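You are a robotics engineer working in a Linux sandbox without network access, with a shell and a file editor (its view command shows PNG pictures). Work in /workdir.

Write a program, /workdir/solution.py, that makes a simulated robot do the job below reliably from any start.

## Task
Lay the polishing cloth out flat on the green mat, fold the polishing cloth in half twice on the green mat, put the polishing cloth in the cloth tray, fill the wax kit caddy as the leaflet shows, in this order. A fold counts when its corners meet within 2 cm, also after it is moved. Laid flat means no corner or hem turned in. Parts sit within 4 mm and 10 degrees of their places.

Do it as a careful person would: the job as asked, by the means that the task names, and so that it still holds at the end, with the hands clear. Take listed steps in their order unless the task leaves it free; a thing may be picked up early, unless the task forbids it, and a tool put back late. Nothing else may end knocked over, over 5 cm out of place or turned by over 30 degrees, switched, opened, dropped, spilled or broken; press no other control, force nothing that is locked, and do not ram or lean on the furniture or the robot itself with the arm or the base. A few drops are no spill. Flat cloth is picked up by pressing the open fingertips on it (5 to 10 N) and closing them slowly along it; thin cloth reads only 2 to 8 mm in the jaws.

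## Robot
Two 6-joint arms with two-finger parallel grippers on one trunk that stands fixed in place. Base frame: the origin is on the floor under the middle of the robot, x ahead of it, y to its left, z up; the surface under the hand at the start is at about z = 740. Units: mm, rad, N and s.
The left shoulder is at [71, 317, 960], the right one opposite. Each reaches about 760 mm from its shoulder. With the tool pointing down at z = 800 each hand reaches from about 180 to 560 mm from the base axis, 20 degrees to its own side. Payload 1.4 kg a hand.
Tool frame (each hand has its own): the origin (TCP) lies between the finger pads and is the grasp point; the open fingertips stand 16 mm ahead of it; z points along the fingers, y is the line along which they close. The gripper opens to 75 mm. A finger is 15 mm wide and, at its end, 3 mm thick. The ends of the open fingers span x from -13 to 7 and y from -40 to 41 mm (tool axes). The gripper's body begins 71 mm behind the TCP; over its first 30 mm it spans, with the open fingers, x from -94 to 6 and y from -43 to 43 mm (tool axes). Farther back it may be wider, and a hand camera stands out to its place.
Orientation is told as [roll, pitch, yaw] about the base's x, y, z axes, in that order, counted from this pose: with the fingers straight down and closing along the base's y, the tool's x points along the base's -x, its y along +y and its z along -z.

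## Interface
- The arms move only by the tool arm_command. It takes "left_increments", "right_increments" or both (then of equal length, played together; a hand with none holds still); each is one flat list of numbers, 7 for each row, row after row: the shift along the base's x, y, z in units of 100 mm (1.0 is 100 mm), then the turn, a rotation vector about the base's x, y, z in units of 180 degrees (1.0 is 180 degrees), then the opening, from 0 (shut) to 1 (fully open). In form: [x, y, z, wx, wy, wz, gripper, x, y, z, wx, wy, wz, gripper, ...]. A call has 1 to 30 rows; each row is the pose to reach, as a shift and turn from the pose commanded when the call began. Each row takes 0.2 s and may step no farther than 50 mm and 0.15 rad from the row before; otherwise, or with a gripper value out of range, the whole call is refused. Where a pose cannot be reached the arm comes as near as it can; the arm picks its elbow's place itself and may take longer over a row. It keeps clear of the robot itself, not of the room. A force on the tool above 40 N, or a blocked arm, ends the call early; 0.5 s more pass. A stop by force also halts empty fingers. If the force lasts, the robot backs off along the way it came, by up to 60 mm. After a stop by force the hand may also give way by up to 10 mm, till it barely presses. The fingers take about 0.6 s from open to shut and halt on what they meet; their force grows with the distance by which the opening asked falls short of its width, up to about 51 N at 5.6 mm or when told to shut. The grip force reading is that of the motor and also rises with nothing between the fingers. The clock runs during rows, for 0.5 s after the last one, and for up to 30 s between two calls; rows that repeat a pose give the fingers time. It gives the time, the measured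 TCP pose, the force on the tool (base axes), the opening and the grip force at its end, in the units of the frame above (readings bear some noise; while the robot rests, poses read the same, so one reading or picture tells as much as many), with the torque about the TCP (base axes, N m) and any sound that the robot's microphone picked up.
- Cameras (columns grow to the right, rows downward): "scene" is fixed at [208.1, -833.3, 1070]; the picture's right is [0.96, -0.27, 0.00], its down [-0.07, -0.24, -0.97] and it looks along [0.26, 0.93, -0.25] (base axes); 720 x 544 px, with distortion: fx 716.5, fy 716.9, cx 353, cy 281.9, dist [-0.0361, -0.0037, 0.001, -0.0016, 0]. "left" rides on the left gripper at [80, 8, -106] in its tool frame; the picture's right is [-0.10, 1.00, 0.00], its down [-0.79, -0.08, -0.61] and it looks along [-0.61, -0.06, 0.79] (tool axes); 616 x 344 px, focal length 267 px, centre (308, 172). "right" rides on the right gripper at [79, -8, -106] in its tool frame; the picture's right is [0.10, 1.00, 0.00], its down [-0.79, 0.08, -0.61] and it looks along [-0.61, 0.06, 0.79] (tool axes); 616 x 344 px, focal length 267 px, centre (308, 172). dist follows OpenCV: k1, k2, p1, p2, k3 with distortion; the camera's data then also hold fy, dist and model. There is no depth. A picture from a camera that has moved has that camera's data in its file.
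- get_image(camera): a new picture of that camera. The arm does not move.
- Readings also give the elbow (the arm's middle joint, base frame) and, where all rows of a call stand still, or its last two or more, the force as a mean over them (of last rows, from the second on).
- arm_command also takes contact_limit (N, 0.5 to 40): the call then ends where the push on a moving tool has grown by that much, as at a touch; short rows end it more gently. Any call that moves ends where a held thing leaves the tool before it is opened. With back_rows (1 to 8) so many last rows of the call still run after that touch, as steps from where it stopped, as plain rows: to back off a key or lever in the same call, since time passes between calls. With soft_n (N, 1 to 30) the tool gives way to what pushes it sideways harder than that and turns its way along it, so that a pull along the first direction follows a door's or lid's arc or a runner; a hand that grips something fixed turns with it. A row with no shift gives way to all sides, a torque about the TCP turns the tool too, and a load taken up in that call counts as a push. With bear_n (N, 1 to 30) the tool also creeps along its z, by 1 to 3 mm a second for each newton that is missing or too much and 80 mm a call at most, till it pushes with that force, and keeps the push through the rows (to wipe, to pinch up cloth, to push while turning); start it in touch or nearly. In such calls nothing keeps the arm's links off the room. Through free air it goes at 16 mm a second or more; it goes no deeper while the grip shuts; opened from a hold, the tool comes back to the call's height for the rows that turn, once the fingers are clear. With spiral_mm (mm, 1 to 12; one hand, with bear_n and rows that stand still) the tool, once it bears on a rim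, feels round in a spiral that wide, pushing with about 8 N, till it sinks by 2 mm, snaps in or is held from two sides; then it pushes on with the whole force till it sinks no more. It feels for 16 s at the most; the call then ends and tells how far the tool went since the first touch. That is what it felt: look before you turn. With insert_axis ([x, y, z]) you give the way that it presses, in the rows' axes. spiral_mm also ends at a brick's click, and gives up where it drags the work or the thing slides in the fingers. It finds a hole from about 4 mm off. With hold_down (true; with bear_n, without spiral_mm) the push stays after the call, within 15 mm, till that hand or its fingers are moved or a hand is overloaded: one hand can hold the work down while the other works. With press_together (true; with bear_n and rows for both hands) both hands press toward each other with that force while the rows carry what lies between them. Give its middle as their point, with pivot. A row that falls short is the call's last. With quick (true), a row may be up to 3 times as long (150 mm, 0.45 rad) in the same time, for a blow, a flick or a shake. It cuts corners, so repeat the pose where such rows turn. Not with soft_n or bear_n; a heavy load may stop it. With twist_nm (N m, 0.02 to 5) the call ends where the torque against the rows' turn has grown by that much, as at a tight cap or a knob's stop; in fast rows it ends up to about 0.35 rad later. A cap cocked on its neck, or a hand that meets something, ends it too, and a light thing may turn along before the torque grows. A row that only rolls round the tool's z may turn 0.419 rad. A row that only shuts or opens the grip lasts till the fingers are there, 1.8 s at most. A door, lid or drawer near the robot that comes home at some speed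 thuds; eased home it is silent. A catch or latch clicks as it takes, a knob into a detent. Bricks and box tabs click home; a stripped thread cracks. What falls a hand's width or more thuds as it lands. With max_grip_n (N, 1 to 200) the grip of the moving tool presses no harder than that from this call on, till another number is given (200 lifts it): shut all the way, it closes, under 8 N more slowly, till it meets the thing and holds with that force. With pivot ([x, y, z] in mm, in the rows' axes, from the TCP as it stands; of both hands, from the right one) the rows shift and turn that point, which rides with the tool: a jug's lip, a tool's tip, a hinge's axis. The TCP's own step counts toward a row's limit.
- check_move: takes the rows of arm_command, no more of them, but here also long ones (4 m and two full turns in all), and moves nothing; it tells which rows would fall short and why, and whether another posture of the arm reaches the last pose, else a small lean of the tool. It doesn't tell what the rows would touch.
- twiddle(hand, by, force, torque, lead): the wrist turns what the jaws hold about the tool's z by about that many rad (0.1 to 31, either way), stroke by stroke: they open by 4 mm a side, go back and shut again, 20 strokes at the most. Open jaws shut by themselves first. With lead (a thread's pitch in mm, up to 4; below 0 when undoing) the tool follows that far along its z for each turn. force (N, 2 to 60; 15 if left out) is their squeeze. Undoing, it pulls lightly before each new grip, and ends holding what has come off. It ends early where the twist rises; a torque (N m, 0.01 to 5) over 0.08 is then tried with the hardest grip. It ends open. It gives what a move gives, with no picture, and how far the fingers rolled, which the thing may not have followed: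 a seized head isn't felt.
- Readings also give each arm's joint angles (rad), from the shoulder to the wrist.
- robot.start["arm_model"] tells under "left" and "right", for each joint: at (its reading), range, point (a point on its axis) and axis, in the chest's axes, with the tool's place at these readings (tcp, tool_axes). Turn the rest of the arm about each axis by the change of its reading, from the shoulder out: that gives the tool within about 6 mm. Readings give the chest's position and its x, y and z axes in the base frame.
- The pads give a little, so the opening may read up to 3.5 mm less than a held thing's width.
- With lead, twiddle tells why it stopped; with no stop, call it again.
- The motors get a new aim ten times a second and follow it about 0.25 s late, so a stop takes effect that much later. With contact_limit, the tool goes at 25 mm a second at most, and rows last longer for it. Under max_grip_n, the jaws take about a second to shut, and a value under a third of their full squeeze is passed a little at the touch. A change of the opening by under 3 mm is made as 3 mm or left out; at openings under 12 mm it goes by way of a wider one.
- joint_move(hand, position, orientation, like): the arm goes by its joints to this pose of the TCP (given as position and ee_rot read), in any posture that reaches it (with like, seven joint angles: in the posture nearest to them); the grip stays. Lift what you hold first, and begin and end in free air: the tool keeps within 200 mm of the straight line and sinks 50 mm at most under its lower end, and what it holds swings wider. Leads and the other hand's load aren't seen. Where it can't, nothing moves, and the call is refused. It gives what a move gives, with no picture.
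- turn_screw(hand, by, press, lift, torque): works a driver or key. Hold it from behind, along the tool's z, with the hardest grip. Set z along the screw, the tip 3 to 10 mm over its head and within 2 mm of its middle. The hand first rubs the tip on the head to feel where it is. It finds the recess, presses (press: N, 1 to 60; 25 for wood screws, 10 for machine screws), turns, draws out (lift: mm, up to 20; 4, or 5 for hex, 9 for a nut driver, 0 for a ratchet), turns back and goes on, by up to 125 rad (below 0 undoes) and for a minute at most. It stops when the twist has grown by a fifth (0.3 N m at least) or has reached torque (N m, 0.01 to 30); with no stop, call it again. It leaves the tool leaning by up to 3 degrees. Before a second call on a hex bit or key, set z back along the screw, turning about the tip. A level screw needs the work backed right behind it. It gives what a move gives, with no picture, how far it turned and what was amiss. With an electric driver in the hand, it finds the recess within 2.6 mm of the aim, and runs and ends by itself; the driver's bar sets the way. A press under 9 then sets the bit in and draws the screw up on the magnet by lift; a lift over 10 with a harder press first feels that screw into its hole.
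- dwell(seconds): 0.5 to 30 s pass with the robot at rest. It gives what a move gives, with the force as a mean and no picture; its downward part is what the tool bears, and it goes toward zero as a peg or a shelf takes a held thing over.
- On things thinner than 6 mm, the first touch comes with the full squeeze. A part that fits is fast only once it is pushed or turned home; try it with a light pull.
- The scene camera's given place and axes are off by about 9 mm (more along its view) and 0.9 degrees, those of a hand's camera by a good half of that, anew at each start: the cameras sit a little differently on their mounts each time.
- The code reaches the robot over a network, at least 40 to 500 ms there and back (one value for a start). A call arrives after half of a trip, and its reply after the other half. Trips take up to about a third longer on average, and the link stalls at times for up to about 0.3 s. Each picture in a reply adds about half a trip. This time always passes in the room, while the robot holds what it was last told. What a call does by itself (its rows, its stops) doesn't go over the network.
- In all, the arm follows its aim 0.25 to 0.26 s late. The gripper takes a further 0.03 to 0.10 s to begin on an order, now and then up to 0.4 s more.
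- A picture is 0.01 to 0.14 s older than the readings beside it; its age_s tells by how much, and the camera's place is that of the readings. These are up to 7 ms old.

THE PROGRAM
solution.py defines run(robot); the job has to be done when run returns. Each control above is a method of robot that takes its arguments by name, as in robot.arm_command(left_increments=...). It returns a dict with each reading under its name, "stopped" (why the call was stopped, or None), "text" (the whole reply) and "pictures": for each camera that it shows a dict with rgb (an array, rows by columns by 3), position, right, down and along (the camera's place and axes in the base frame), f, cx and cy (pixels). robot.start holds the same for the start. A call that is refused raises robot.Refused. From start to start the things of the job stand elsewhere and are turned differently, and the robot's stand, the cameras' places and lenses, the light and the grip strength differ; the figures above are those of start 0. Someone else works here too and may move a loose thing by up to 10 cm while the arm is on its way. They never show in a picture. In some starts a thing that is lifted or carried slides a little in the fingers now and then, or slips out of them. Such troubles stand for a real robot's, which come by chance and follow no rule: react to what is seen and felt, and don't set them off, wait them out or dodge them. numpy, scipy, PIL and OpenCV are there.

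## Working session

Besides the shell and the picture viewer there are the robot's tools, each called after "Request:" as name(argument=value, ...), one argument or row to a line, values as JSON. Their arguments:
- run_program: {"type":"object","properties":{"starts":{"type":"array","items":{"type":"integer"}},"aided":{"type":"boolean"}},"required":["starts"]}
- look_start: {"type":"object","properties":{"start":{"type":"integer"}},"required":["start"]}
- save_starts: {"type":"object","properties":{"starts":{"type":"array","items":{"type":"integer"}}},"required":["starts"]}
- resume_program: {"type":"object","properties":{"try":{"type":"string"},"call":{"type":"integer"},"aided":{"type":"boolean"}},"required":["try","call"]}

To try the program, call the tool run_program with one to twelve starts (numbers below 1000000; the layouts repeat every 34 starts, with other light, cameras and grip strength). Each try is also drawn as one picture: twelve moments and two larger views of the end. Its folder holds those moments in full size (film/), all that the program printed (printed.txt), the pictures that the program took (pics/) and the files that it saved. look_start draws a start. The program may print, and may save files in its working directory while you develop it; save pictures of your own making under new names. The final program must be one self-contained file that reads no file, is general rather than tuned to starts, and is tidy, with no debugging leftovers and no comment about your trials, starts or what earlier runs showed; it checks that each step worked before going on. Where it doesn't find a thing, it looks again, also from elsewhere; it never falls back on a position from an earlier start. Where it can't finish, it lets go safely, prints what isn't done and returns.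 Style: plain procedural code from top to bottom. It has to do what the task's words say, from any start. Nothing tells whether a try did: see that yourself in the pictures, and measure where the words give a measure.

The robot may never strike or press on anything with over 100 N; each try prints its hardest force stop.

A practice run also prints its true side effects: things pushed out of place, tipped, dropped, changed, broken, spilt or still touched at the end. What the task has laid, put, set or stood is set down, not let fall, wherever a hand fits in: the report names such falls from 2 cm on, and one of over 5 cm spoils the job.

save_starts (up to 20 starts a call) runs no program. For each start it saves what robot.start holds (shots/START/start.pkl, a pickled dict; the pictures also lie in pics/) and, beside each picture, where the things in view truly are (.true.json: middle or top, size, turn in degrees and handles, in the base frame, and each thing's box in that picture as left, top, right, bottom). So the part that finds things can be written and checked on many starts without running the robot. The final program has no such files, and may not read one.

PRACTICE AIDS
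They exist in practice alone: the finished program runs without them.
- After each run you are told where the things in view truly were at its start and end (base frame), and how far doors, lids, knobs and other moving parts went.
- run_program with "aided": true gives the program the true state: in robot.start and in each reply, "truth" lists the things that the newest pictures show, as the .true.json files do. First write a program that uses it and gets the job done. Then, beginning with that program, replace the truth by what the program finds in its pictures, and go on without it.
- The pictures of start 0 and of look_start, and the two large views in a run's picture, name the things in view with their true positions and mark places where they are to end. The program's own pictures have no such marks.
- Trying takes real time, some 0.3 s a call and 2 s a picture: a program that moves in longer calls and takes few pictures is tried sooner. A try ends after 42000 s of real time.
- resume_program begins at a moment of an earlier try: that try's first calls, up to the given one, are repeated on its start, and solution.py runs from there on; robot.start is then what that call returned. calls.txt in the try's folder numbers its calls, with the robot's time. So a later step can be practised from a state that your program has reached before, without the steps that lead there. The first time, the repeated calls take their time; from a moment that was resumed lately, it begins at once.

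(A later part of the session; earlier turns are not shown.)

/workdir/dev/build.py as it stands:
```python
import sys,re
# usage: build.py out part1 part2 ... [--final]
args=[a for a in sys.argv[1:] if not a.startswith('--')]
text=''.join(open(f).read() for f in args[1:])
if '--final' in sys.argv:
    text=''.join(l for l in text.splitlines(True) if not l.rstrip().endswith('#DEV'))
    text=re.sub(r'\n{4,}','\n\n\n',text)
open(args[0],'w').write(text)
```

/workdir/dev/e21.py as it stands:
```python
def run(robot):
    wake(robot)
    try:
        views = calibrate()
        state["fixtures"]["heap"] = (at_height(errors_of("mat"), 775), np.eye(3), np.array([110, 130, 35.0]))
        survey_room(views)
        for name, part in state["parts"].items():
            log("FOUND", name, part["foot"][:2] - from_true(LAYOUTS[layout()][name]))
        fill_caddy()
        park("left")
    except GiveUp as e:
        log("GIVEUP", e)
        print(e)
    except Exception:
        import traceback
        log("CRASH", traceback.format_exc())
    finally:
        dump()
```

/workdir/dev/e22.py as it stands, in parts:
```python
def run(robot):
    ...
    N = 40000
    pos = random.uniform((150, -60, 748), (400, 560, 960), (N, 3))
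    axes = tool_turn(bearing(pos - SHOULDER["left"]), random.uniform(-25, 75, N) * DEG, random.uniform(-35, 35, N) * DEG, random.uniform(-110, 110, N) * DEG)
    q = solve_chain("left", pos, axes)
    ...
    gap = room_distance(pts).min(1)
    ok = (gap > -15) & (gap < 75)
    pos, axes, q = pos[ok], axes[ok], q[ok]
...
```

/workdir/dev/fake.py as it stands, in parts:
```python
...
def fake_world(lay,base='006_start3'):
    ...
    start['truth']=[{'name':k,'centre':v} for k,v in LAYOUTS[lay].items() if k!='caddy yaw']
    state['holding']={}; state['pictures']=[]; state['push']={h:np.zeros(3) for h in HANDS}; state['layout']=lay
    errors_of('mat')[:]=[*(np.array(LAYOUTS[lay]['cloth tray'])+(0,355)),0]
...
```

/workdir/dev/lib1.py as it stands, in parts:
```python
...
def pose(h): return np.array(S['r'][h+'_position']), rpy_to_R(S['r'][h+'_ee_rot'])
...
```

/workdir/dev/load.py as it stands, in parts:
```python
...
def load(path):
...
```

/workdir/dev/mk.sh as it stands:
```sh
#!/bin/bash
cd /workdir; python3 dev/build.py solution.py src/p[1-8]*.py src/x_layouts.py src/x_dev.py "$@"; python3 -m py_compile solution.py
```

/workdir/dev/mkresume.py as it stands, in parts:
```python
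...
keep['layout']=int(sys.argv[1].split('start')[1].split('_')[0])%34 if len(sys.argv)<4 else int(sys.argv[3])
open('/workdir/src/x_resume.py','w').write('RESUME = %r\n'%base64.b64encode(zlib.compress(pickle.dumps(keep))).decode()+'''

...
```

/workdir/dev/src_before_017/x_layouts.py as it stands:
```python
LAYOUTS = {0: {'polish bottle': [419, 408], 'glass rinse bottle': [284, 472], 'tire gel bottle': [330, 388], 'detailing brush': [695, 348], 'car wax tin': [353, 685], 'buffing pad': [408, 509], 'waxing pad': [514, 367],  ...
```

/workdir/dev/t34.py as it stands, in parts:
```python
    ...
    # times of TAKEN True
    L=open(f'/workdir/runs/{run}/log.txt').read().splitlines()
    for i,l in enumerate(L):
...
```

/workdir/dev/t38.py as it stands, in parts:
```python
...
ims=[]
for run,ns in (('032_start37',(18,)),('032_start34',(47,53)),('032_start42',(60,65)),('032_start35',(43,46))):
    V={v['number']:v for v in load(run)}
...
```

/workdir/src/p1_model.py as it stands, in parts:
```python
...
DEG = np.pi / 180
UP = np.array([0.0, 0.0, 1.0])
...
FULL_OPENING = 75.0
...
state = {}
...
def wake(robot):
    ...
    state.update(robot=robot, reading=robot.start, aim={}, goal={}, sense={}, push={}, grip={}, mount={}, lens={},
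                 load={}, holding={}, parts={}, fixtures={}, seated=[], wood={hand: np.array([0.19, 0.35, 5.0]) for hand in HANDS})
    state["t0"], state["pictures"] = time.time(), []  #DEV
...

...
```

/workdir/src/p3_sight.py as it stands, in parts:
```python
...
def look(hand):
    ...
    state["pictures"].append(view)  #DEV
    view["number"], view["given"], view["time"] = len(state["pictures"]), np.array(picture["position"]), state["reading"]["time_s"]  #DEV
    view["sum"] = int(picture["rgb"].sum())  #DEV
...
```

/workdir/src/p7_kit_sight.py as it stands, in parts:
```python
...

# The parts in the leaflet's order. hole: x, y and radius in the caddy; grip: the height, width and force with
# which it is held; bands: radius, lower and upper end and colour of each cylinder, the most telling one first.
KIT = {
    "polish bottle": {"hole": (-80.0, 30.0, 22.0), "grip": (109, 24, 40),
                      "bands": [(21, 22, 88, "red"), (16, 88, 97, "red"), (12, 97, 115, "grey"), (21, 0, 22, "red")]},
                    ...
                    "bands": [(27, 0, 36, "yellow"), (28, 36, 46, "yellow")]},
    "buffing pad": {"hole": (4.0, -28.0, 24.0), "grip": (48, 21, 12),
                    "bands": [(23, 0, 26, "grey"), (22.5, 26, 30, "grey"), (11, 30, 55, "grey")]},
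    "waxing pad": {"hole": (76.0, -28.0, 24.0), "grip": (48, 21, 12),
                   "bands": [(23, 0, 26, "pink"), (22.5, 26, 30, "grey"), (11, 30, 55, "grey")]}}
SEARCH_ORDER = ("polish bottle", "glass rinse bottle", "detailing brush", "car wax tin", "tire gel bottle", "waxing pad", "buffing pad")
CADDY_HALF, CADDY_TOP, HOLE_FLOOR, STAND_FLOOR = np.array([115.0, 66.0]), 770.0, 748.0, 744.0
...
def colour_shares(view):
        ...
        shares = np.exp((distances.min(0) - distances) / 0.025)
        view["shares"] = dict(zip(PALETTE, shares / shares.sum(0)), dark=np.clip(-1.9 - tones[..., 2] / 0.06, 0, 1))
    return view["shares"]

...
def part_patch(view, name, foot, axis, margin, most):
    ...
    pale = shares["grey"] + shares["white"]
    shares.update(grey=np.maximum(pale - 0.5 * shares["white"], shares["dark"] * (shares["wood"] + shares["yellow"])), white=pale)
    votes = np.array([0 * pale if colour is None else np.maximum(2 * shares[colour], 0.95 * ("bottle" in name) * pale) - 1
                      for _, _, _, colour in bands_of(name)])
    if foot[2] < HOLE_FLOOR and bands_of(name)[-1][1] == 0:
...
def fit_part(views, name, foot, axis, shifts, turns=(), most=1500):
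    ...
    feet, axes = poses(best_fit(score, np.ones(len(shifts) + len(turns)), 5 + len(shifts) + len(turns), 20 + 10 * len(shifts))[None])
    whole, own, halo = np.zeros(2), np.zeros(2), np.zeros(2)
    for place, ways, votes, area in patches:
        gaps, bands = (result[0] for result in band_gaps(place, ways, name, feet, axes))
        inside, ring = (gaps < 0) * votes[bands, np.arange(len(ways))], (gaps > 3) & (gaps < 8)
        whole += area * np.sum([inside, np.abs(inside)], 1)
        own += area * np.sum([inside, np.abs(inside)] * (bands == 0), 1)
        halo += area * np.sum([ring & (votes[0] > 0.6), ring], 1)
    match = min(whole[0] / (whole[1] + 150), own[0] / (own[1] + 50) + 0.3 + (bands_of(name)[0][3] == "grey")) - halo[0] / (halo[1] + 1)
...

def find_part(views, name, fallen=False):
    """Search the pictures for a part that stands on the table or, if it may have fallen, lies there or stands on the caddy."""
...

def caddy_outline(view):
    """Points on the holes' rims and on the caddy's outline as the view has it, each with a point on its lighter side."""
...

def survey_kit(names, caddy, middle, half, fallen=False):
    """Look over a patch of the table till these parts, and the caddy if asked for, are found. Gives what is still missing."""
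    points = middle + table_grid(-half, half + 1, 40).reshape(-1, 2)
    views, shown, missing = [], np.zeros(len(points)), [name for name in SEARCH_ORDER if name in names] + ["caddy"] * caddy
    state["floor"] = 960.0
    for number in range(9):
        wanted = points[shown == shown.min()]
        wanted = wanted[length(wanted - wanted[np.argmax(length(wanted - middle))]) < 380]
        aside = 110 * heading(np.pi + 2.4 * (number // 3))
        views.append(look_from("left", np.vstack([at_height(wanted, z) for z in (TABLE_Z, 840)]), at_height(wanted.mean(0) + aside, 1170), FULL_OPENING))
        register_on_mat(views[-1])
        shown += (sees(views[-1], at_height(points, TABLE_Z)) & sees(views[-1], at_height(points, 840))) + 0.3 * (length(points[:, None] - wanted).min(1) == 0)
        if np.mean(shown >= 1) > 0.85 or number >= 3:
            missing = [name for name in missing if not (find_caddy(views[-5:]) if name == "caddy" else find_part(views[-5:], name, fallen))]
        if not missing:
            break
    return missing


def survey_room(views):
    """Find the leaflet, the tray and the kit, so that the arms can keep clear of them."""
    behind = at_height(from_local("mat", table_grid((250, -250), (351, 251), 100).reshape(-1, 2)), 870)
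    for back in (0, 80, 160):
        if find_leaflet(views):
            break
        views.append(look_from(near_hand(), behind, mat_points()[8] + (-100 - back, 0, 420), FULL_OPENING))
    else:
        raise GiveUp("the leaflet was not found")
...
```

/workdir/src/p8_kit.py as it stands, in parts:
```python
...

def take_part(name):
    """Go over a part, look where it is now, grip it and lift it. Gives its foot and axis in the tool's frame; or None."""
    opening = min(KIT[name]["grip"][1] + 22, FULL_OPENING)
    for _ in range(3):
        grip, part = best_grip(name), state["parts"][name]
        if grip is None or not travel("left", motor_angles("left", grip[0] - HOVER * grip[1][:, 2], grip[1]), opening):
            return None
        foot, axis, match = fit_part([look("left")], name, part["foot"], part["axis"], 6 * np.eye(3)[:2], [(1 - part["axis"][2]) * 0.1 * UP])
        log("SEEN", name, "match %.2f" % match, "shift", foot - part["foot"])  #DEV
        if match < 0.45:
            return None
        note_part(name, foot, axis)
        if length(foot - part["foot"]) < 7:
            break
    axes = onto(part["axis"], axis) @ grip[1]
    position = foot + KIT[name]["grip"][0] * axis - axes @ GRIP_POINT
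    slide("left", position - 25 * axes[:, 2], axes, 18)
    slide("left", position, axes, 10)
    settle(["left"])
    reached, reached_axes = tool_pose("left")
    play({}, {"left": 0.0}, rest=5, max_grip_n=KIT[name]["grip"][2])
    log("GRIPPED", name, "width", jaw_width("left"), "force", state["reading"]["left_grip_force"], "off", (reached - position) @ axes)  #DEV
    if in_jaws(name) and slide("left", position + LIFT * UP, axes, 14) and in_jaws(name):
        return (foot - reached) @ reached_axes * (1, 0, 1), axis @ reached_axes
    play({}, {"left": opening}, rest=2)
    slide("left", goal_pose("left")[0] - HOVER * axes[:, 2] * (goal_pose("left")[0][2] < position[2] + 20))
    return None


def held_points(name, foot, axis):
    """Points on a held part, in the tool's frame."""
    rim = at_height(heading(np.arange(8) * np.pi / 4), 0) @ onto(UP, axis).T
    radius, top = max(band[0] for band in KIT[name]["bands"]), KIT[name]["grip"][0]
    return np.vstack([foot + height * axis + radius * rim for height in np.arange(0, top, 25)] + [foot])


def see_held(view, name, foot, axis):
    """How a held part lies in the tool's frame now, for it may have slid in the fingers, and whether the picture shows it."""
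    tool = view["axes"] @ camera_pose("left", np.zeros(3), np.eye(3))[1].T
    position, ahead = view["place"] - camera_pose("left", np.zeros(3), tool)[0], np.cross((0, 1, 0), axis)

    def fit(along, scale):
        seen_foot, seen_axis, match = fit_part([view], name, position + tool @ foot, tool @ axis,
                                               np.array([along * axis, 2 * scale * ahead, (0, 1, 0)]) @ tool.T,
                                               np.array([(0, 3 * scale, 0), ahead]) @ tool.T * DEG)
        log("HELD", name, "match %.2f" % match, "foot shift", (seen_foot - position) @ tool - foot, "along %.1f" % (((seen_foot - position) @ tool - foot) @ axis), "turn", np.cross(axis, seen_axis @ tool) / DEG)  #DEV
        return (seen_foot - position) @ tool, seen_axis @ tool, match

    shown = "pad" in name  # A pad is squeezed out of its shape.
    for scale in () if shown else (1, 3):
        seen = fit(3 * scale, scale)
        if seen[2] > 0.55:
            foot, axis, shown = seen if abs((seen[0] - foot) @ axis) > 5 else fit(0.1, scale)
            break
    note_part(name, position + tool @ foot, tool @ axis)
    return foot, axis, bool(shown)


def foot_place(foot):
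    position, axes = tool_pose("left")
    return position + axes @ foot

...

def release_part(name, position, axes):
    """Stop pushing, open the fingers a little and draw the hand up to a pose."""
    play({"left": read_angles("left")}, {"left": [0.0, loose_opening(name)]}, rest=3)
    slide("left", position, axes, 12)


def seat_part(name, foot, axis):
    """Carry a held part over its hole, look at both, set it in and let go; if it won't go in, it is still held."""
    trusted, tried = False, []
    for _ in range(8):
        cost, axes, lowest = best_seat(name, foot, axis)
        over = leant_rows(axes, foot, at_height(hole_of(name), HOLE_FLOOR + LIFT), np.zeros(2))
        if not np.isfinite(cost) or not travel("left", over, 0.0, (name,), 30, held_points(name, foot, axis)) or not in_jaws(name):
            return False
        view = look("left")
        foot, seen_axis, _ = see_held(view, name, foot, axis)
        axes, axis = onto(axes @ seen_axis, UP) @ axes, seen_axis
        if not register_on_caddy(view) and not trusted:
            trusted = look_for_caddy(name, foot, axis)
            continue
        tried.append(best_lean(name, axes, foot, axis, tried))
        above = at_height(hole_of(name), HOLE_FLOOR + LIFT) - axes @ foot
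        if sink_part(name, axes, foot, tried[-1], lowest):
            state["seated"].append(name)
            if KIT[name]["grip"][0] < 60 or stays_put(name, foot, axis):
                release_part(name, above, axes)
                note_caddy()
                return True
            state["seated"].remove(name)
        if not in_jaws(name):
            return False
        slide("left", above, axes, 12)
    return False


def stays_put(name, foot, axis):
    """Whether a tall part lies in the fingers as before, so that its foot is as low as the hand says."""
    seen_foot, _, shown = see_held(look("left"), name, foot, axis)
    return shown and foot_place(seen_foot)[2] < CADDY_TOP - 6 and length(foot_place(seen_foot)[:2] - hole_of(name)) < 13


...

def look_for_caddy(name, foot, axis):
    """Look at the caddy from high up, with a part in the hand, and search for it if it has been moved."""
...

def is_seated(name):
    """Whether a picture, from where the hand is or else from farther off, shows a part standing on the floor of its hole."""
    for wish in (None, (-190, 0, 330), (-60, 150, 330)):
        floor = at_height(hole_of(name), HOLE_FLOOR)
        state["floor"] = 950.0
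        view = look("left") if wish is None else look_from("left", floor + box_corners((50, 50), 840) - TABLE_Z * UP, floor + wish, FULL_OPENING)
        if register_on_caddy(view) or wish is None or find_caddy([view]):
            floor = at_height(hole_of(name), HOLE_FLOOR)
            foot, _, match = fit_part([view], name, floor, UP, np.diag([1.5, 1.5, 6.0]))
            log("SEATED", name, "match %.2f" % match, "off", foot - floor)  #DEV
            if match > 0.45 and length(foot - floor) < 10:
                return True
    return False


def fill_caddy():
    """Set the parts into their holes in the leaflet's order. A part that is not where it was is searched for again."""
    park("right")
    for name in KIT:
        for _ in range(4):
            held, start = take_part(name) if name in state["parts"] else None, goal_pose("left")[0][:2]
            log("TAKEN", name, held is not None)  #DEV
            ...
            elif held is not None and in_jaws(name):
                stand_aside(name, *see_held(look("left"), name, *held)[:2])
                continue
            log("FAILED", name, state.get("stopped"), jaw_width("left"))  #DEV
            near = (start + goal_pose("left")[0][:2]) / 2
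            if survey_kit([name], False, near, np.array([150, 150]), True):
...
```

```bash
cd /workdir; cat > /tmp/ed.py <<'E'
def sub(path, old, new, count=1):
    s=open(path).read(); assert old in s, (path, old[:70]); open(path,'w').write(s.replace(old,new,count))
def cut(path, start, end, new):
    s=open(path).read(); i=s.index(start); j=len(s) if end is None else s.index(end,i+1); open(path,'w').write(s[:i]+new+s[j:])
P1,P2,P3,P4,P5,P6,P7,P8,P9=['/workdir/src/'+n for n in ('p1_model.py','p2_motion.py','p3_sight.py','p4_cloth_sight.py','p5_cloth.py','p6_fold.py','p7_kit_sight.py','p8_kit.py','p9_job.py')]
E
python3 - <<'E'
exec(open('/tmp/ed.py').read())
sub(P3,'view["number"], view["given"], view["time"] = len(state["pictures"]), np.array(picture["position"]), state["reading"]["time_s"]','view["number"], view["time"] = len(state["pictures"]), state["reading"]["time_s"]')
sub(P1,'load={}, holding={}, parts={}, fixtures={}, seated=[],','load={}, holding={}, parts={}, hints={}, fixtures={}, seated=[],')
cut(P7,"# The parts in the leaflet's order.","SEARCH_ORDER",'''# The parts in the leaflet's order. hole: x, y and radius in the caddy; grip: the height, width and force with which it
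# is held; weight in N; bands: radius, lower and upper end and colour of each cylinder, the most telling one first.
KIT = {
    "polish bottle": {"hole": (-80.0, 30.0, 22.0), "grip": (109, 24, 40), "weight": 1.6,
                      "bands": [(21, 22, 88, "red"), (16, 88, 97, "red"), (12, 97, 115, "grey"), (21, 0, 22, "red")]},
    "glass rinse bottle": {"hole": (-20.0, 30.0, 20.0), "grip": (104, 24, 40), "weight": 1.2,
                           "bands": [(19, 22, 84, "teal"), (15, 84, 93, "teal"), (12, 93, 110, "white"), (19, 0, 22, "teal")]},
    "tire gel bottle": {"hole": (38.0, 30.0, 18.0), "grip": (95, 24, 40), "weight": 0.9,
                        "bands": [(12, 85, 100, "yellow"), (17, 22, 77, "grey"), (14, 77, 85, "grey"), (17, 0, 22, "grey")]},
    "detailing brush": {"hole": (88.0, 30.0, 10.2), "grip": (115, 24, 40), "weight": 0.2,
                        "bands": [(9, 26, 55, "purple"), (8.4, 55, 80, "purple"), (9.2, 80, 100, "purple"), (12, 100, 125, None),
                                  (9, 0, 26, "purple")]},
    "car wax tin": {"hole": (-74.0, -28.0, 28.0), "grip": (42, 56, 30), "weight": 0.8,
                    "bands": [(27, 0, 36, "yellow"), (28, 36, 46, "yellow")]},
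    "buffing pad": {"hole": (4.0, -28.0, 24.0), "grip": (48, 21, 20), "weight": 0.1,
                    "bands": [(23, 0, 26, "grey"), (22.5, 26, 30, "grey"), (11, 30, 55, "grey")]},
    "waxing pad": {"hole": (76.0, -28.0, 24.0), "grip": (48, 21, 20), "weight": 0.1,
                   "bands": [(23, 0, 26, "pink"), (22.5, 26, 30, "grey"), (11, 30, 55, "grey")]}}
''')
sub(P7,'''        view["shares"] = dict(zip(PALETTE, shares / shares.sum(0)), dark=np.clip(-1.9 - tones[..., 2] / 0.06, 0, 1))
''','''        warm, sunny, bright = np.moveaxis(tones / weights, -1, 0)
        view["shares"] = shares = dict(zip(PALETTE, shares / shares.sum(0)), dark=np.clip(-1.9 - bright / 0.3, 0, 1))
        gleam = np.clip((sunny - warm + 0.6 * np.minimum(bright, 0.25) - 0.11) / 0.06, 0, 1) * np.clip(bright / 0.05, 0, 1) * (warm > -0.12)
        shares["yellow"] = np.maximum(shares["yellow"], gleam)
''')
sub(P7,'''shares["dark"] * (shares["wood"] + shares["yellow"])), white=pale)
    votes = np.array([0 * pale if colour is None else np.maximum(2 * shares[colour], 0.95 * ("bottle" in name) * pale) - 1
''','''shares["dark"] * (shares["wood"] + shares["yellow"])), white=pale,
                  red=shares["red"] + shares["pink"], pink=shares["pink"] + 0.5 * shares["red"])
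    lettered = "bottle" in name or "tin" in name
    votes = np.array([0 * pale if colour is None else np.maximum(2 * shares[colour], 0.95 * lettered * pale) - 1
''')
sub(P7,'''        own += area * np.sum([inside, np.abs(inside)] * (bands == 0), 1)
''','''        own += area * np.sum([inside, np.abs(inside)] * telling[bands], 1)
''')
sub(P7,'''    whole, own, halo = np.zeros(2), np.zeros(2), np.zeros(2)
''','''    whole, own, halo = np.zeros(2), np.zeros(2), np.zeros(2)
    telling = np.array([band[3] == bands_of(name)[0][3] for band in bands_of(name)])
''')
cut(P7,'def find_part(','def caddy_outline','''def astray_poses(views, name):
    """Guesses for a part that has fallen: on the caddy, leaning in its hole, or lying."""
    radius, low, high, colour = KIT[name]["bands"][0]
    middle, widest = (low + high) / 2, max(band[0] for band in KIT[name]["bands"])
    poses = [(at_height(xy, CADDY_TOP), UP) for xy in colour_peaks(views, colour, CADDY_TOP + middle, radius, 4)
             if box_distance(at_height(xy, CADDY_TOP), state["fixtures"]["caddy"]) < 5]
    ways = at_height(heading(np.arange(6) * np.pi / 3), 0)
    poses += [(at_height(hole_of(name), CADDY_TOP - 8), unit(UP + 0.35 * way)) for way in ways]
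    for rest in (TABLE_Z, CADDY_TOP - 5):
        poses += [(at_height(xy, rest + widest) - middle * way, way) for xy in colour_peaks(views, colour, rest + widest, radius, 3) for way in ways
                  if (box_distance(at_height(xy, CADDY_TOP), state["fixtures"]["caddy"]) < 5) == (rest > TABLE_Z)]
    return poses


def free_turns(axis, angle):
    """The turns by which the guess of a part that does not stand upright may be off."""
    sideways = unit(np.cross(UP, axis))
    return [] if axis[2] == 1 else [angle * np.cross(axis, sideways), angle * sideways * max(axis[2], 0.3)]


def find_part(views, name, fallen=False):
    """Search the pictures for a part that stands on the table, or that may have fallen. A doubtful find is kept as a hint."""
    radius, low, high, colour = KIT[name]["bands"][0]
    rest, middle = STAND_FLOOR if name == "detailing brush" else TABLE_Z, (low + high) / 2
    state["parts"].pop(name, None)
    if name == "buffing pad" and "waxing pad" not in state["parts"]:
        return False  # From above the pads look alike, so the pink one has to be known first.
    poses = [(at_height(xy, rest), UP) for xy in colour_peaks(views, colour, rest + middle, radius, 8 if colour == "grey" else 4)]
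    fits = [fit_part(views, name, foot, axis, 12 * np.eye(3)[:2], free_turns(axis, 0.25), 400)
            for foot, axis in poses + (astray_poses(views, name) if fallen else [])]
    fits = [(match - 0.05 * (axis[2] < 1), foot, axis) for foot, axis, match in fits if not under_leaflet(foot + middle * axis)
            and all(part_distance(foot + middle * axis, other, part["foot"], part["axis"]) > 5 for other, part in state["parts"].items())]
    log("   part", name, [(round(float(match), 2), to_local("mat", foot).round().tolist(), int(foot[2]), round(float(axis[2]), 2)) for match, foot, axis in sorted(fits, key=lambda fit: -fit[0])[:3]])  #DEV
    match, foot, axis = max(fits, key=lambda fit: fit[0], default=(-1, None, None))
    if match > 0.45:
        note_part(name, foot, axis)
    elif match > -0.3:
        state["hints"][name] = foot[:2]
    return match > 0.45


''')
cut(P7,'def survey_kit(','def survey_room','''def survey_kit(names, caddy, middle, half, fallen=False):
    """Look over a patch of the table till these parts, and the caddy if asked for, are found. Gives what is still missing."""
    points = middle + table_grid(-half, half + 1, 40).reshape(-1, 2)
    views, shown, missing = [], np.zeros(len(points)), [name for name in SEARCH_ORDER if name in names] + ["caddy"] * caddy
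    state["floor"], state["hints"] = 960.0, {}
    for number in range(11):
        hinted = [name for name in missing if name in state["hints"] and number % 2]
        if hinted:
            hint = state["hints"].pop(hinted[number // 2 % len(hinted)])
            wanted, places = hint + table_grid((-30, -30), (31, 31), 30).reshape(-1, 2), hint + 230 * heading(np.arange(7) * 0.9)
            wish = at_height(places[np.argsort(np.abs(length(places - SHOULDER["left"][:2]) - 330))[number // 2 % 3]], 1060)
        else:
            wanted = points[shown == shown.min()]
            wanted = wanted[length(wanted - wanted[np.argmax(length(wanted - middle))]) < 380]
            wish = at_height(wanted.mean(0) + 110 * heading(np.pi + 2.4 * (number // 3)), 1170)
        views = views[-4:] + [look_from("left", np.vstack([at_height(wanted, z) for z in (TABLE_Z, 840)]), wish, FULL_OPENING)]
        register_on_mat(views[-1])
        shown += (sees(views[-1], at_height(points, TABLE_Z)) & sees(views[-1], at_height(points, 840))) + 0.3 * (length(points[:, None] - wanted).min(1) == 0)
        if np.mean(shown >= 1) > 0.85 or number >= 3:
            missing = [name for name in missing if not (find_caddy(views) if name == "caddy" else find_part(views, name, fallen))]
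            missing = [name for name in missing if name not in hinted or not find_part(views[-1:], name, fallen)]
        if not missing:
            break
    return missing


''')

# ---- p8
cut(P8,'def take_part(','def held_points','''def take_part(name):
    """Go over a part, look where it is now, grip it and lift it. Gives its foot and axis in the tool's frame; or None."""
    height, width, force = KIT[name]["grip"]
    opening = min(width + 22, FULL_OPENING)
    for _ in range(3):
        grip, part = best_grip(name), state["parts"][name]
        if grip is None or not travel("left", motor_angles("left", grip[0] - HOVER * grip[1][:, 2], grip[1]), opening):
            return None
        foot, axis, match = fit_part([look("left")], name, part["foot"], part["axis"], 6 * np.eye(3)[:2], free_turns(part["axis"], 0.06))
        log("SEEN", name, "match %.2f" % match, "shift", foot - part["foot"])  #DEV
        if match < 0.45:
            return None
        note_part(name, foot, axis)
        if length(foot - part["foot"]) < 7:
            break
    axes = onto(part["axis"], axis) @ grip[1]
    position = foot + height * axis - axes @ GRIP_POINT
    slide("left", position - 25 * axes[:, 2], axes, 18)
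    slide("left", position, axes, 10)
    settle(["left"])
    reached, reached_axes = tool_pose("left")
    held_foot, held_axis = (foot - reached) @ reached_axes * (1, 0, 1), axis @ reached_axes
    play({}, {"left": 0.0}, rest=5, max_grip_n=force)
    log("GRIPPED", name, "width", jaw_width("left"), "force", state["reading"]["left_grip_force"], "off", (reached - position) @ axes)  #DEV
    state["load"]["left"] = KIT[name]["weight"], held_foot + 0.45 * height * held_axis
    if in_jaws(name) and slide("left", position + LIFT * (axis if axis[2] > 0.7 else UP), axes, 14) and in_jaws(name):
        return see_held(look("left"), name, held_foot, held_axis)
    state["load"].clear()
    play({}, {"left": opening}, rest=2)
    slide("left", goal_pose("left")[0] - HOVER * axes[:, 2] * (goal_pose("left")[0][2] < position[2] + 20))
    return None


''')
cut(P8,'def see_held(','def foot_place','''def see_held(view, name, foot, axis):
    """How a held part lies in the tool's frame now, for it may have slid in the fingers."""
    tool = view["axes"] @ camera_pose("left", np.zeros(3), np.eye(3))[1].T
    position, ahead = view["place"] - camera_pose("left", np.zeros(3), tool)[0], np.cross((0, 1, 0), axis)
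    if "pad" in name:  # The fingers squeeze a pad out of round, so the rays are stretched by as much.
        stretch = np.eye(3) + np.clip(22 / max(view["opening"], 1) - 1, 0, 0.5) * np.outer(tool[:, 1], tool[:, 1])
        view = dict(view, place=position + stretch @ (view["place"] - position), axes=stretch @ view["axes"], shares=colour_shares(view))

    def fit(along, scale):
        seen_foot, seen_axis, match = fit_part([view], name, position + tool @ foot, tool @ axis,
                                               np.array([along * axis, 2 * scale * ahead, (0, 1, 0)]) @ tool.T,
                                               np.array([(0, 3 * scale, 0), ahead]) @ tool.T * DEG)
        log("HELD", name, "match %.2f" % match, "foot shift", (seen_foot - position) @ tool - foot, "along %.1f" % (((seen_foot - position) @ tool - foot) @ axis), "turn", np.cross(axis, seen_axis @ tool) / DEG)  #DEV
        return (seen_foot - position) @ tool, seen_axis @ tool, match

    for scale in (1, 3):
        seen = fit(3 * scale, scale)
        if seen[2] > 0.55:
            foot, axis, _ = seen if abs((seen[0] - foot) @ axis) > 5 else fit(0.1, scale)
            break
    note_part(name, position + tool @ foot, tool @ axis)
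    return foot, axis


''')
cut(P8,'def release_part(','def look_for_caddy','''def release_part(name, position, axes):
    """Stop pushing, open the fingers as far as there is room, and draw the hand up to a pose."""
    q, loose = read_angles("left"), loose_opening(name)
    opening = max([loose] + [width for width in (loose + 5, loose + 10) if clearance("left", q, width, (name,)) > 3])
    state["load"].clear()
    play({"left": q}, {"left": [0.0, opening]}, rest=3)
    rows = line_rows("left", q, goal_pose("left")[0] + 24 * UP, goal_pose("left")[1], 12)
    play({"left": np.vstack([rows, line_rows("left", rows[-1], position, axes, 15)])})


def seat_part(name, foot, axis):
    """Carry a held part over its hole, look at both, set it in and let go; if it won't go in, it is still held.

    The camera tells least well how far ahead the foot is, so further tries search along that line.
    """
    trusted, tried = False, []
    for _ in range(10):
        cost, axes, lowest = best_seat(name, foot, axis)
        over = leant_rows(axes, foot, at_height(hole_of(name), HOLE_FLOOR + LIFT), np.zeros(2))
        if not np.isfinite(cost) or not travel("left", over, 0.0, (name,), 30, held_points(name, foot, axis)) or not in_jaws(name):
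            return False
        view = look("left")
        foot, seen_axis = see_held(view, name, foot, axis)
        axes, axis = onto(axes @ seen_axis, UP) @ axes, seen_axis
        if not register_on_caddy(view) and not trusted:
            trusted = look_for_caddy(name, foot, axis)
            continue
        guess = foot + (0, -7, 7, 0, -14, 14)[len(tried) % 6] * np.cross((0, 1, 0), axis)
        tried.append(best_lean(name, axes, guess, axis, tried))
        above = at_height(hole_of(name), HOLE_FLOOR + LIFT) - axes @ guess
        if sink_part(name, axes, guess, tried[-1], lowest):
            state["seated"].append(name)
            low = foot_place(see_held(look("left"), name, foot, axis)[0] + guess - foot)
            log("LOW", name, low[:2] - hole_of(name), low[2])  #DEV
            if low[2] < CADDY_TOP - 6 and length(low[:2] - hole_of(name)) < 14:
                release_part(name, above, axes)
                note_caddy()
                return True
            state["seated"].remove(name)
        if not in_jaws(name):
            return False
        slide("left", above, axes, 12)
    return False


def stand_aside(name, foot, axis):
    """Stand a held part on a free spot of the table and let go of it."""
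    spots = table_grid((-120, 0), (241, 601), 60).reshape(-1, 2)
    spots = at_height(from_local("mat", spots), np.where(np.all(np.abs(spots) < MAT_HALF, 1), MAT_Z, TABLE_Z))
    spots = spots[room_distance(spots + 20 * UP, (name,)) > 45]
    level = tool_turn(0.0, np.arctan2(-axis[0], -axis[2]))
    for spot in sorted(spots, key=lambda spot: length(spot - foot_place(foot))):
        axes = turn(2, np.arange(0, 360, 15) * DEG) @ onto(level @ axis, UP) @ level
        cost = grip_costs(name, spot - axes @ foot, axes, [(0, rise, loose_opening(name)) for rise in (0, 50)], 8)
        axes = axes[np.argmin(cost)]
        if np.isfinite(cost.min()) and travel("left", leant_rows(axes, foot, spot + 50 * UP, np.zeros(2)), 0.0, (name,), 30,
                                              held_points(name, foot, axis)):
            slide("left", spot - 2 * UP - axes @ foot, axes, 8)
            release_part(name, spot + 50 * UP - axes @ foot, axes)
            note_part(name, spot)
            return
    raise GiveUp("the %s could not be set down" % name)


''')
cut(P8,'def is_seated(','def fill_caddy','''def is_seated(name):
    """Whether pictures, from where the hand is and if in doubt from the sides, show a part standing on the floor of its hole."""
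    views = []
    for wish in (None, (-190, 0, 280), (-60, 190, 280), (-60, -190, 280)):
        floor = at_height(hole_of(name), HOLE_FLOOR)
        state["floor"] = 930.0
        view = look("left") if wish is None else look_from("left", floor + box_corners((50, 50), 850) - TABLE_Z * UP, floor + wish, FULL_OPENING)
        if register_on_caddy(view) or wish is None or find_caddy([view]):
            floor, views = at_height(hole_of(name), HOLE_FLOOR), views[-1:] + [view]
            for shown in (views, views[1:]):
                foot, _, match = fit_part(shown, name, floor, UP, np.diag([1.5, 1.5, 6.0]))
                log("SEATED", name, "match %.2f" % match, "off", foot - floor)  #DEV
                if match > 0.45 and length(foot[:2] - floor[:2]) < 6 and abs(foot[2] - floor[2]) < 7:
                    return True
    return False


''')
sub(P8,'stand_aside(name, *see_held(look("left"), name, *held)[:2])','stand_aside(name, *see_held(look("left"), name, *held))')
sub(P8,'''            log("FAILED", name, state.get("stopped"), jaw_width("left"))  #DEV
''','''            log("FAILED", name, state.pop("stopped", None), jaw_width("left"))  #DEV
            state["load"].clear()
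''')
sub(P8,'''        for _ in range(4):
            held, start''','''        for _ in range(5):
            held, start''')
E
cd dev; ./mk.sh dev/e21.py; cat > t39.py <<'E'
from load import *
S.log=lambda *w: print(*w)
for run,name,ns in (('032_start34','buffing pad',(47,)),('032_start34','waxing pad',(53,)),('032_start42','buffing pad',(60,)),('032_start42','waxing pad',(65,)),('032_start35','buffing pad',(43,)),('032_start35','waxing pad',(46,)),('032_start37','polish bottle',(18,))):
    V={v['number']:v for v in load(run)}; L=open(f'/workdir/runs/{run}/log.txt').read()
    import re
    t=int(re.findall(f"GRIP {name} cost \\S+ \\('tilt', (-?\\d+)",L)[0]); axis=tool_turn(0.,t*DEG)[2]; foot=GRIP_POINT-KIT[name]['grip'][0]*axis
    state['seated']=list(KIT)[:list(KIT).index(name)]; state['parts']={}; note_caddy()
    print(run,name,t); see_held(V[ns[0]],name,foot,axis)
E
python3 t39.py | cut -c1-150
```

```text
032_start34 buffing pad 42
HELD buffing pad match 0.84 foot shift [-0.1 -0.1 -2.8] along 2.2 turn [-0.8  1.3  0.7]
HELD buffing pad match 0.85 foot shift [-2.  -1.5  1.7] along 0.1 turn [ 0.4 -2.1 -0.4]
032_start34 waxing pad 56
HELD waxing pad match 0.68 foot shift [-1.1 -2.1 -3.5] along 2.9 turn [ 0.1  0.1 -0.1]
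HELD waxing pad match 0.64 foot shift [ 3.6 -0.9 -6.1] along 0.4 turn [ 0.3  7.3 -0.4]
032_start42 buffing pad 28
HELD buffing pad match 0.78 foot shift [-2.3  0.3  3.2] along -1.8 turn [-0.4 -5.6  0.2]
HELD buffing pad match 0.75 foot shift [-1.4 -0.1  0.7] along 0.0 turn [-0.3 -1.8  0.1]
032_start42 waxing pad 35
HELD waxing pad match 0.61 foot shift [ 3.3 -0.2  4. ] along -5.2 turn [ 0.1 -0.4 -0.1]
032_start35 buffing pad 21
HELD buffing pad match 0.61 foot shift [-4.3  0.  -1.6] along 3.1 turn [ 0.  -3.6 -0. ]
HELD buffing pad match 0.62 foot shift [-5.4 -0.5  1.9] along 0.2 turn [ 0.3 -4.2 -0.1]
032_start35 waxing pad 21
HELD waxing pad match 0.86 foot shift [-3.5 -0.5 -1.6] along 2.8 turn [-0.1 -2.6  0. ]
HELD waxing pad match 0.86 foot shift [-4.1 -1.1  1.5] along 0.1 turn [ 0.4 -1.3 -0.2]
032_start37 polish bottle 49
HELD polish bottle match 0.84 foot shift [-1.4  3.  -0.4] along 1.4 turn [-1.   1.   1.1]
HELD polish bottle match 0.84 foot shift [ 0.   3.  -0.2] along 0.1 turn [-1.   1.4  1.2]
```

```bash
cd /workdir; python3 - <<'E'
exec(open('/tmp/ed.py').read())
sub(P8,'''        if seen[2] > 0.55:
            foot, axis, _ = seen if''','''        if seen[2] > 0.55:
            if "pad" not in name or length(seen[0] - foot) > 6:
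                foot, axis, _ = seen if''')
sub('/workdir/dev/fake.py',"state['holding']={};","state['holding']={}; state['load']={}; state['hints']={};")
E
cd dev; ./mk.sh dev/e21.py; (python3 t27.py $(seq 0 16) > /tmp/a.txt 2>&1 &  python3 t27.py $(seq 17 33) > /tmp/b.txt 2>&1; wait); cat /tmp/a.txt /tmp/b.txt | sed -e 's/ L[0-9]*,[0-9]* z74[0-9]//g' | cut -c1-250
```

```text
0 pol 0.4 t21 g69/77 | gla 1.6 t28 g20/27 L11,11 z739 | tir 3.2 t42 g19/14 L12,12 z736 | det 5.8 t56 g50/23 L20,20 z732 | car 7.2 t21 g83/4 | buf 3.6 t42 g56/14 L11,11 z737 | wax 76.9 t56 g21/-4 L11,11 z762 DROP15 7s
1 pol 1.8 t35 g53/76 L11,11 z738 | gla 1.8 t35 g49/20 L11,11 z738 | tir 5.9 t56 g14/18 L12,12 z734 | det 7.7 t62 g34/18 L20,20 z733 | car 1.5 t14 g71/10 | buf 0.4 t21 g41/16 | wax 0.7 t21 g51/13 5s
2 pol 2.9 t42 g43/76 L11,11 z736 | gla 1.0 t28 g36/34 | tir 0.1 t14 g54/31 | det 0.4 t21 g78/34 | car 7.7 t42 g13/9 L11,11 z738 | buf 0.7 t21 g57/16 | wax 0.1 t7 g23/17 7s
3 pol 5.9 t56 g14/61 L11,11 z736 | gla 0.6 t21 g63/20 | tir 1.3 t28 g60/15 L12,12 z739 | det 2.9 t42 g77/23 L20,20 z736 | car 3.2 t21 g24/10 | buf 10.6 t35 g28/6 L11,8 z756 DROP8 | wax 53.9 t42 g37/-1 L11,11 z762 DROP15 7s
4 pol 0.1 t14 g74/66 | gla 0.0 t7 g85/21 | tir 0.0 t7 g49/20 | det 1.8 t35 g52/19 | car 1.5 t14 g21/10 | buf 0.4 t14 g23/16 | wax 0.3 t14 g28/16 8s
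5 pol 0.9 t21 g24/77 | gla 0.4 t21 g73/21 | tir 0.1 t14 g54/19 | det 2.1 t35 g77/21 | car 1.5 t14 g24/10 | buf 0.3 t14 g32/14 | wax 0.7 t7 g68/16 7s
6 pol 0.0 t7 g39/78 | gla 0.0 t7 g16/20 | tir 0.0 t7 g43/20 | det 0.4 t21 g78/22 | car 1.9 t-7 g11/12 | buf 0.0 t7 g62/17 | wax NONE 131 8s
7 pol 5.6 t49 g70/20 L11,11 z735 | gla 1.0 t28 g76/22 | tir 0.4 t21 g50/20 | det 4.2 t49 g69/21 L20,20 z737 | car 2.1 t21 g16/10 | buf 0.3 t14 g72/14 | wax 0.6 t7 g54/17 6s
8 pol 0.1 t14 g81/77 | gla 0.1 t14 g54/20 | tir 0.4 t21 g82/17 | det 8.3 t62 g56/17 L20,20 z734 | car 2.1 t21 g32/10 | buf 1.0 t21 g42/13 | wax 6.9 t28 g29/5 L11,11 z739 7s
9 pol 2.9 t42 g110/28 L11,11 z739 | gla 0.4 t21 g23/34 | tir 1.8 t35 g54/16 L12,12 z738 | det 4.3 t49 g64/26 L20,20 z735 | car 1.1 t0 g55/12 | buf 1.1 t28 g63/15 | wax 3.9 t42 g48/15 L11,11 z737 8s
10 pol 1.0 t28 g42/76 | gla 2.1 t35 g26/15 L11,11 z738 | tir 5.6 t49 g40/10 L12,12 z734 | det 6.0 t56 g77/21 L20,20 z731 | car 2.1 t-7 g38/11 | buf 1.3 t28 g59/15 L11,11 z739 | wax 3.4 t42 g39/15 L11,11 z735 8s
11 pol 1.0 t28 g25/54 | gla 0.7 t21 g79/21 | tir 0.4 t21 g55/20 | det 1.3 t28 g78/19 | car 23.0 t35 g18/2 L11,8 z762 DROP15 | buf 6.5 t28 g55/5 L11,11 z739 | wax 7.0 t28 g73/5 L11,8 z739 7s
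12 pol 0.4 t21 g85/77 | gla 0.4 t21 g68/20 | tir 0.4 t21 g70/19 | det 2.9 t42 g36/19 L20,20 z738 | car 1.4 t14 g16/10 | buf 0.2 t14 g47/15 | wax 0.7 t21 g20/14 7s
13 pol 0.1 t14 g64/76 | gla 0.4 t21 g64/26 | tir 1.1 t28 g86/19 L12,12 z739 | det 2.9 t42 g77/28 L20,20 z736 | car 1.8 t14 g16/10 | buf 2.4 t35 g65/14 | wax 10.2 t42 g57/5 L11,8 z737 6s
14 pol 2.9 t42 g68/76 L11,11 z736 | gla 1.0 t28 g56/33 | tir 0.1 t14 g99/29 | det 5.8 t56 g60/32 L20,20 z737 | car 5.3 t35 g33/9 L11,11 z738 | buf 0.6 t21 g16/16 | wax 0.1 t7 g47/17 9s
15 pol 0.0 t7 g72/78 | gla 0.1 t14 g42/24 | tir 0.4 t21 g29/21 | det 1.8 t35 g77/25 L20,20 z738 | car 3.8 t-21 g13/11 | buf 0.2 t14 g18/15 | wax 1.2 t28 g86/15 7s
16 pol 1.0 t28 g76/76 | gla 0.0 t7 g67/20 | tir 0.2 t0 g19/18 | det 0.4 t21 g78/20 | car 1.4 t14 g16/10 | buf 0.2 t14 g33/15 | wax 0.7 t0 g44/15 5s
17 pol 1.0 t28 g76/73 | gla 0.4 t21 g47/21 | tir 0.4 t21 g46/20 | det 4.2 t49 g18/19 L20,20 z737 | car 1.9 t14 g15/9 | buf 0.3 t14 g50/14 | wax 0.5 t21 g38/14 7s
18 pol 0.0 t7 g83/78 | gla 0.1 t14 g57/24 | tir 1.0 t28 g44/18 | det 1.8 t35 g77/26 L20,20 z738 | car 1.4 t0 g50/12 | buf 0.2 t7 g24/15 | wax 1.6 t28 g19/15 8s
19 pol 5.8 t56 g49/61 L11,11 z731 | gla 3.2 t42 g111/27 L11,11 z735 | tir 1.8 t35 g44/25 L12,12 z738 | det 2.4 t35 g77/24 L20,20 z739 | car 7.0 t49 g33/9 L11,11 z734 | buf 1.1 t28 g57/15 L11,11 z739 | wax 1.1 t0 g47/18 7s
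20 pol 1.0 t28 g27/70 | gla 1.0 t28 g51/20 | tir 1.1 t28 g80/19 L12,12 z739 | det 7.6 t62 g26/18 L20,20 z733 | car 1.6 t14 g18/10 | buf 0.3 t14 g35/15 | wax 0.7 t21 g51/14 5s
21 pol 6.2 t56 g46/43 L11,11 z735 | gla 1.0 t28 g30/20 | tir 1.0 t28 g100/19 | det 6.9 t56 g23/19 L20,20 z734 | car 1.4 t14 g20/10 | buf 0.3 t14 g54/14 | wax 0.8 t21 g38/13 5s
22 pol 2.9 t42 g39/56 L11,11 z736 | gla 1.8 t35 g68/22 L11,11 z738 | tir 1.0 t28 g76/19 L12,12 z739 | det 2.9 t42 g77/20 L20,20 z737 | car 5.1 t42 g37/9 L11,11 z737 | buf 0.4 t21 g89/16 | wax 0.8 t21 g89/14 5s
23 pol 0.0 t7 g76/78 | gla 2.9 t42 g29/20 | tir 0.0 t7 g19/20 | det 1.0 t28 g64/19 | car 2.1 t14 g15/10 | buf 0.4 t14 g41/15 | wax 0.6 t21 g61/14 8s
24 pol 4.2 t49 g54/49 L11,11 z733 | gla 2.9 t42 g43/23 L11,11 z736 | tir 1.8 t35 g50/20 L12,12 z738 | det 2.9 t42 g77/21 L20,20 z737 | car 3.9 t35 g28/9 L11,11 z738 | buf 1.0 t28 g86/15 | wax 0.9 t21 g57/13 6s
25 pol 1.8 t35 g57/56 L11,11 z738 | gla 7.7 t62 g22/20 L11,11 z734 | tir 1.0 t28 g71/19 | det 4.9 t49 g66/19 L20,20 z737 | car 2.1 t21 g25/10 | buf 0.4 t14 g69/13 | wax 0.7 t0 g95/18 7s
26 pol 4.3 t49 g55/64 L11,11 z733 | gla 2.0 t35 g16/33 L11,11 z738 | tir 5.5 t49 g46/31 L12,12 z736 | det 2.9 t42 g71/32 L20,20 z739 | car 31.8 t56 g15/3 L11,11 z762 DROP15 | buf 2.0 t35 g38/15 L11,11 z738 | wax 0.7 t14 g17/14 7s
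27 pol 8.9 t62 g47/43 L11,11 z729 | gla 4.5 t49 g69/25 L11,11 z733 | tir 2.9 t42 g58/23 L12,12 z736 | det 7.1 t56 g77/23 L20,20 z734 | car 6.7 t49 g33/9 L11,11 z733 | buf 1.9 t35 g42/15 L11,11 z738 | wax 1.2 t28 g86/15 8s
28 pol 0.4 t21 g72/77 | gla 0.4 t21 g47/20 | tir 0.4 t21 g58/19 | det 9.6 t70 g40/17 L20,20 z733 | car 2.0 t14 g21/9 | buf 0.3 t14 g38/15 | wax 0.6 t21 g44/14 6s
29 pol 0.4 t21 g67/77 | gla 1.0 t28 g92/18 | tir 1.9 t35 g80/17 L12,12 z738 | det 5.9 t56 g77/19 L20,20 z733 | car 6.5 t28 g38/6 L11,11 z739 | buf 12.4 t35 g34/4 L11,8 z756 DROP8 | wax 56.1 t49 g39/-2 L11,11 z762 DROP15 8s
30 pol 0.4 t21 g66/72 | gla 0.4 t21 g63/20 | tir 0.6 t21 g59/19 | det 3.2 t42 g29/19 L20,20 z737 | car 1.4 t14 g44/10 | buf 0.3 t14 g52/14 | wax 0.6 t21 g40/14 7s
31 pol 0.0 t7 g32/78 | gla 1.0 t28 g28/22 | tir 0.0 t7 g76/20 | det 1.0 t28 g63/19 | car 1.6 t14 g17/10 | buf 0.2 t14 g15/14 | wax 0.5 t21 g44/14 7s
32 pol 2.9 t42 g37/76 L11,11 z736 | gla 1.0 t28 g40/32 | tir 0.1 t14 g103/28 | det 1.8 t35 g69/29 | car 4.3 t35 g18/9 L11,11 z738 | buf 0.7 t21 g23/16 | wax 0.2 t7 g18/17 6s
33 pol 0.1 t14 g26/77 | gla 0.1 t14 g71/21 | tir 0.1 t14 g26/19 | det 1.4 t28 g64/19 | car 1.6 t14 g17/10 | buf 0.3 t14 g57/15 | wax 1.0 t21 g21/14 8s
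```

```bash
cd /workdir/dev; cat > t40.py <<'E'
from fake import *
S.log=lambda *w: None
load('006_start3'); fake_world.__globals__['true_room']=lambda:None
fake_world(6); state['seated']=[]; true_room(); state['fixtures'].pop('leaflet')
name='waxing pad'; part=state['parts'][name]; print(part['foot']); state['parts']={name:part}
for lay in range(34):
    for k,v in LAYOUTS[lay].items():
        if k in KIT and v[0]<225: print(lay,k,v)
for tilt in range(-56,57,7):
    axes=tool_turn(np.arange(0,360,10)*DEG,tilt*DEG); pos=part['foot']+48*UP-axes@GRIP_POINT
    res=[]
    for back,rise in ((0,0),(30,0),(60,0),(0,54)):
        q=motor_angles('left',pos-back*axes[...,2]+rise*UP,axes); g=np.where(slack(q)>0,clearance('left',np.nan_to_num(q),43,(name,)),-99); res.append(g)
    res=np.array(res); k=np.argmax(res.min(0)+0.01*res[0]); print(tilt,k*10,res[:,k])
E
python3 t40.py
```

```text
[177. 361. 740.]
2 waxing pad [205, 516]
6 glass rinse bottle [210, 431]
6 waxing pad [177, 361]
15 car wax tin [201, 406]
15 buffing pad [201, 564]
15 waxing pad [222, 677]
16 tire gel bottle [204, 396]
16 waxing pad [222, 547]
-56 0 [-7.1 17.7 42.6 -7.1]
-49 0 [-7.3 15.3 38.  -7.3]
-42 0 [-7.3 12.7 32.8 -7.3]
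-35 0 [-7.2 10.  27.2 -7.2]
-28 0 [-6.8  7.2 21.3 -6.8]
-21 0 [-6.4  4.4 15.1 -6.4]
-14 0 [-6.4  1.5  8.8 -5.7]
-7 340 [-16.3  -9.4  -5.9 -12.8]
0 330 [-23.8 -17.9 -16.1 -16.1]
7 340 [-28.1 -19.4 -18.5 -14.1]
14 340 [-28.4 -24.9 -23.5 -15.3]
21 100 [-32.6 -24.6 -17.5 -21.2]
28 110 [-30.9 -21.7 -13.8 -21.5]
35 90 [-37.6 -31.5 -24.  -22.2]
42 80 [-43.6 -43.5 -31.1 -23.2]
49 90 [-40.5 -99.  -99.  -23.5]
56 70 [-71.4 -99.  -99.  -52.4]
```

```bash
cd /workdir/dev; python3 - <<'E'
s=open('e22.py').read()
s=s.replace("(150, -60, 748), (400, 560, 960)","(150, 60, 750), (215, 440, 860)").replace("random.uniform(-25, 75, N)","random.uniform(-55, -5, N)").replace("random.uniform(-35, 35, N)","random.uniform(-20, 20, N)").replace("random.uniform(-110, 110, N)","random.uniform(-60, 60, N)").replace("(gap > -15) & (gap < 75)","(gap > -25) & (gap < 25)").replace("900)","350)").replace("k < 12","k < 0")
open('e22.py','w').write(s)
E
./mk.sh dev/e22.py
```

```text
(no output)
```

Request:
run_program(
  starts=[6],
  aided=true,
)

```text
start 6: the program ran to its end; ended at 39 s after 352 calls; force stops 0; side effects: none; picture: runs/034_start6/film.png
truly, at the start (base frame, mm): polishing cloth middle [341.0, 68.0, 762.0], its own corners [[376.0, 119.0, 744.0], [446.0, 52.0, 758.0], [257.0, 36.0, 744.0], [318.0, 134.0, 744.0]], 24% lying open; green mat top [340.0, 0.0, 743.0], turned -90.0 degrees; tray top [340.0, -355.0, 744.0], turned -90.0 degrees; wax kit caddy middle [447.0, 417.0, 755.0], turned 81.0 degrees; polish bottle middle [314.0, 347.0, 797.0], turned -54.0 degrees; glass rinse bottle middle [210.0, 431.0, 795.0], turned 132.0 degrees; tire gel bottle middle [319.0, 425.0, 790.0], turned 40.0 degrees; detailing brush middle [576.0, 262.0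, 806.0], turned -82.0 degrees; car wax tin middle [225.0, 275.0, 763.0], turned -117.0 degrees; buffing pad middle [320.0, 574.0, 767.0], turned -76.0 degrees; waxing pad middle [177.0, 361.0, 767.0], turned -74.0 degrees; cloth tray middle [340.0, -355.0, 754.0], turned -90.0 degrees; drying block middle [576.0, 262.0, 755.0], turned -82.0 degrees
truly, at the end (base frame, mm): polishing cloth middle [341.0, 68.0, 762.0], its own corners [[376.0, 119.0, 744.0], [446.0, 52.0, 758.0], [257.0, 36.0, 744.0], [318.0, 134.0, 744.0]], 24% lying open; tray top [340.0, -355.0, 744.0], turned -90.0 degrees; wax kit caddy middle [447.0, 417.0, 755.0], turned 81.0 degrees; polish bottle middle [314.0, 347.0, 797.0], turned -54.0 degrees; glass rinse bottle middle [210.0, 431.0, 795.0], turned 132.0 degrees; tire gel bottle middle [319.0, 425.0, 790.0], turned 40.0 degrees; detailing brush middle [576.0, 262.0, 806.0], turned -82.0 degrees; car wax tin middle [225.0, 275.0, 763.0], turned -117.0 degrees; buffing pad middle [320.0, 574.0, 767.0], turned -76.0 degrees; waxing pad middle [177.0, 361.0, 767.0], turned -74.0 degrees; cloth tray middle [340.0, -355.0, 754.0], turned -90.0 degrees
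350 167.74314498901367
```

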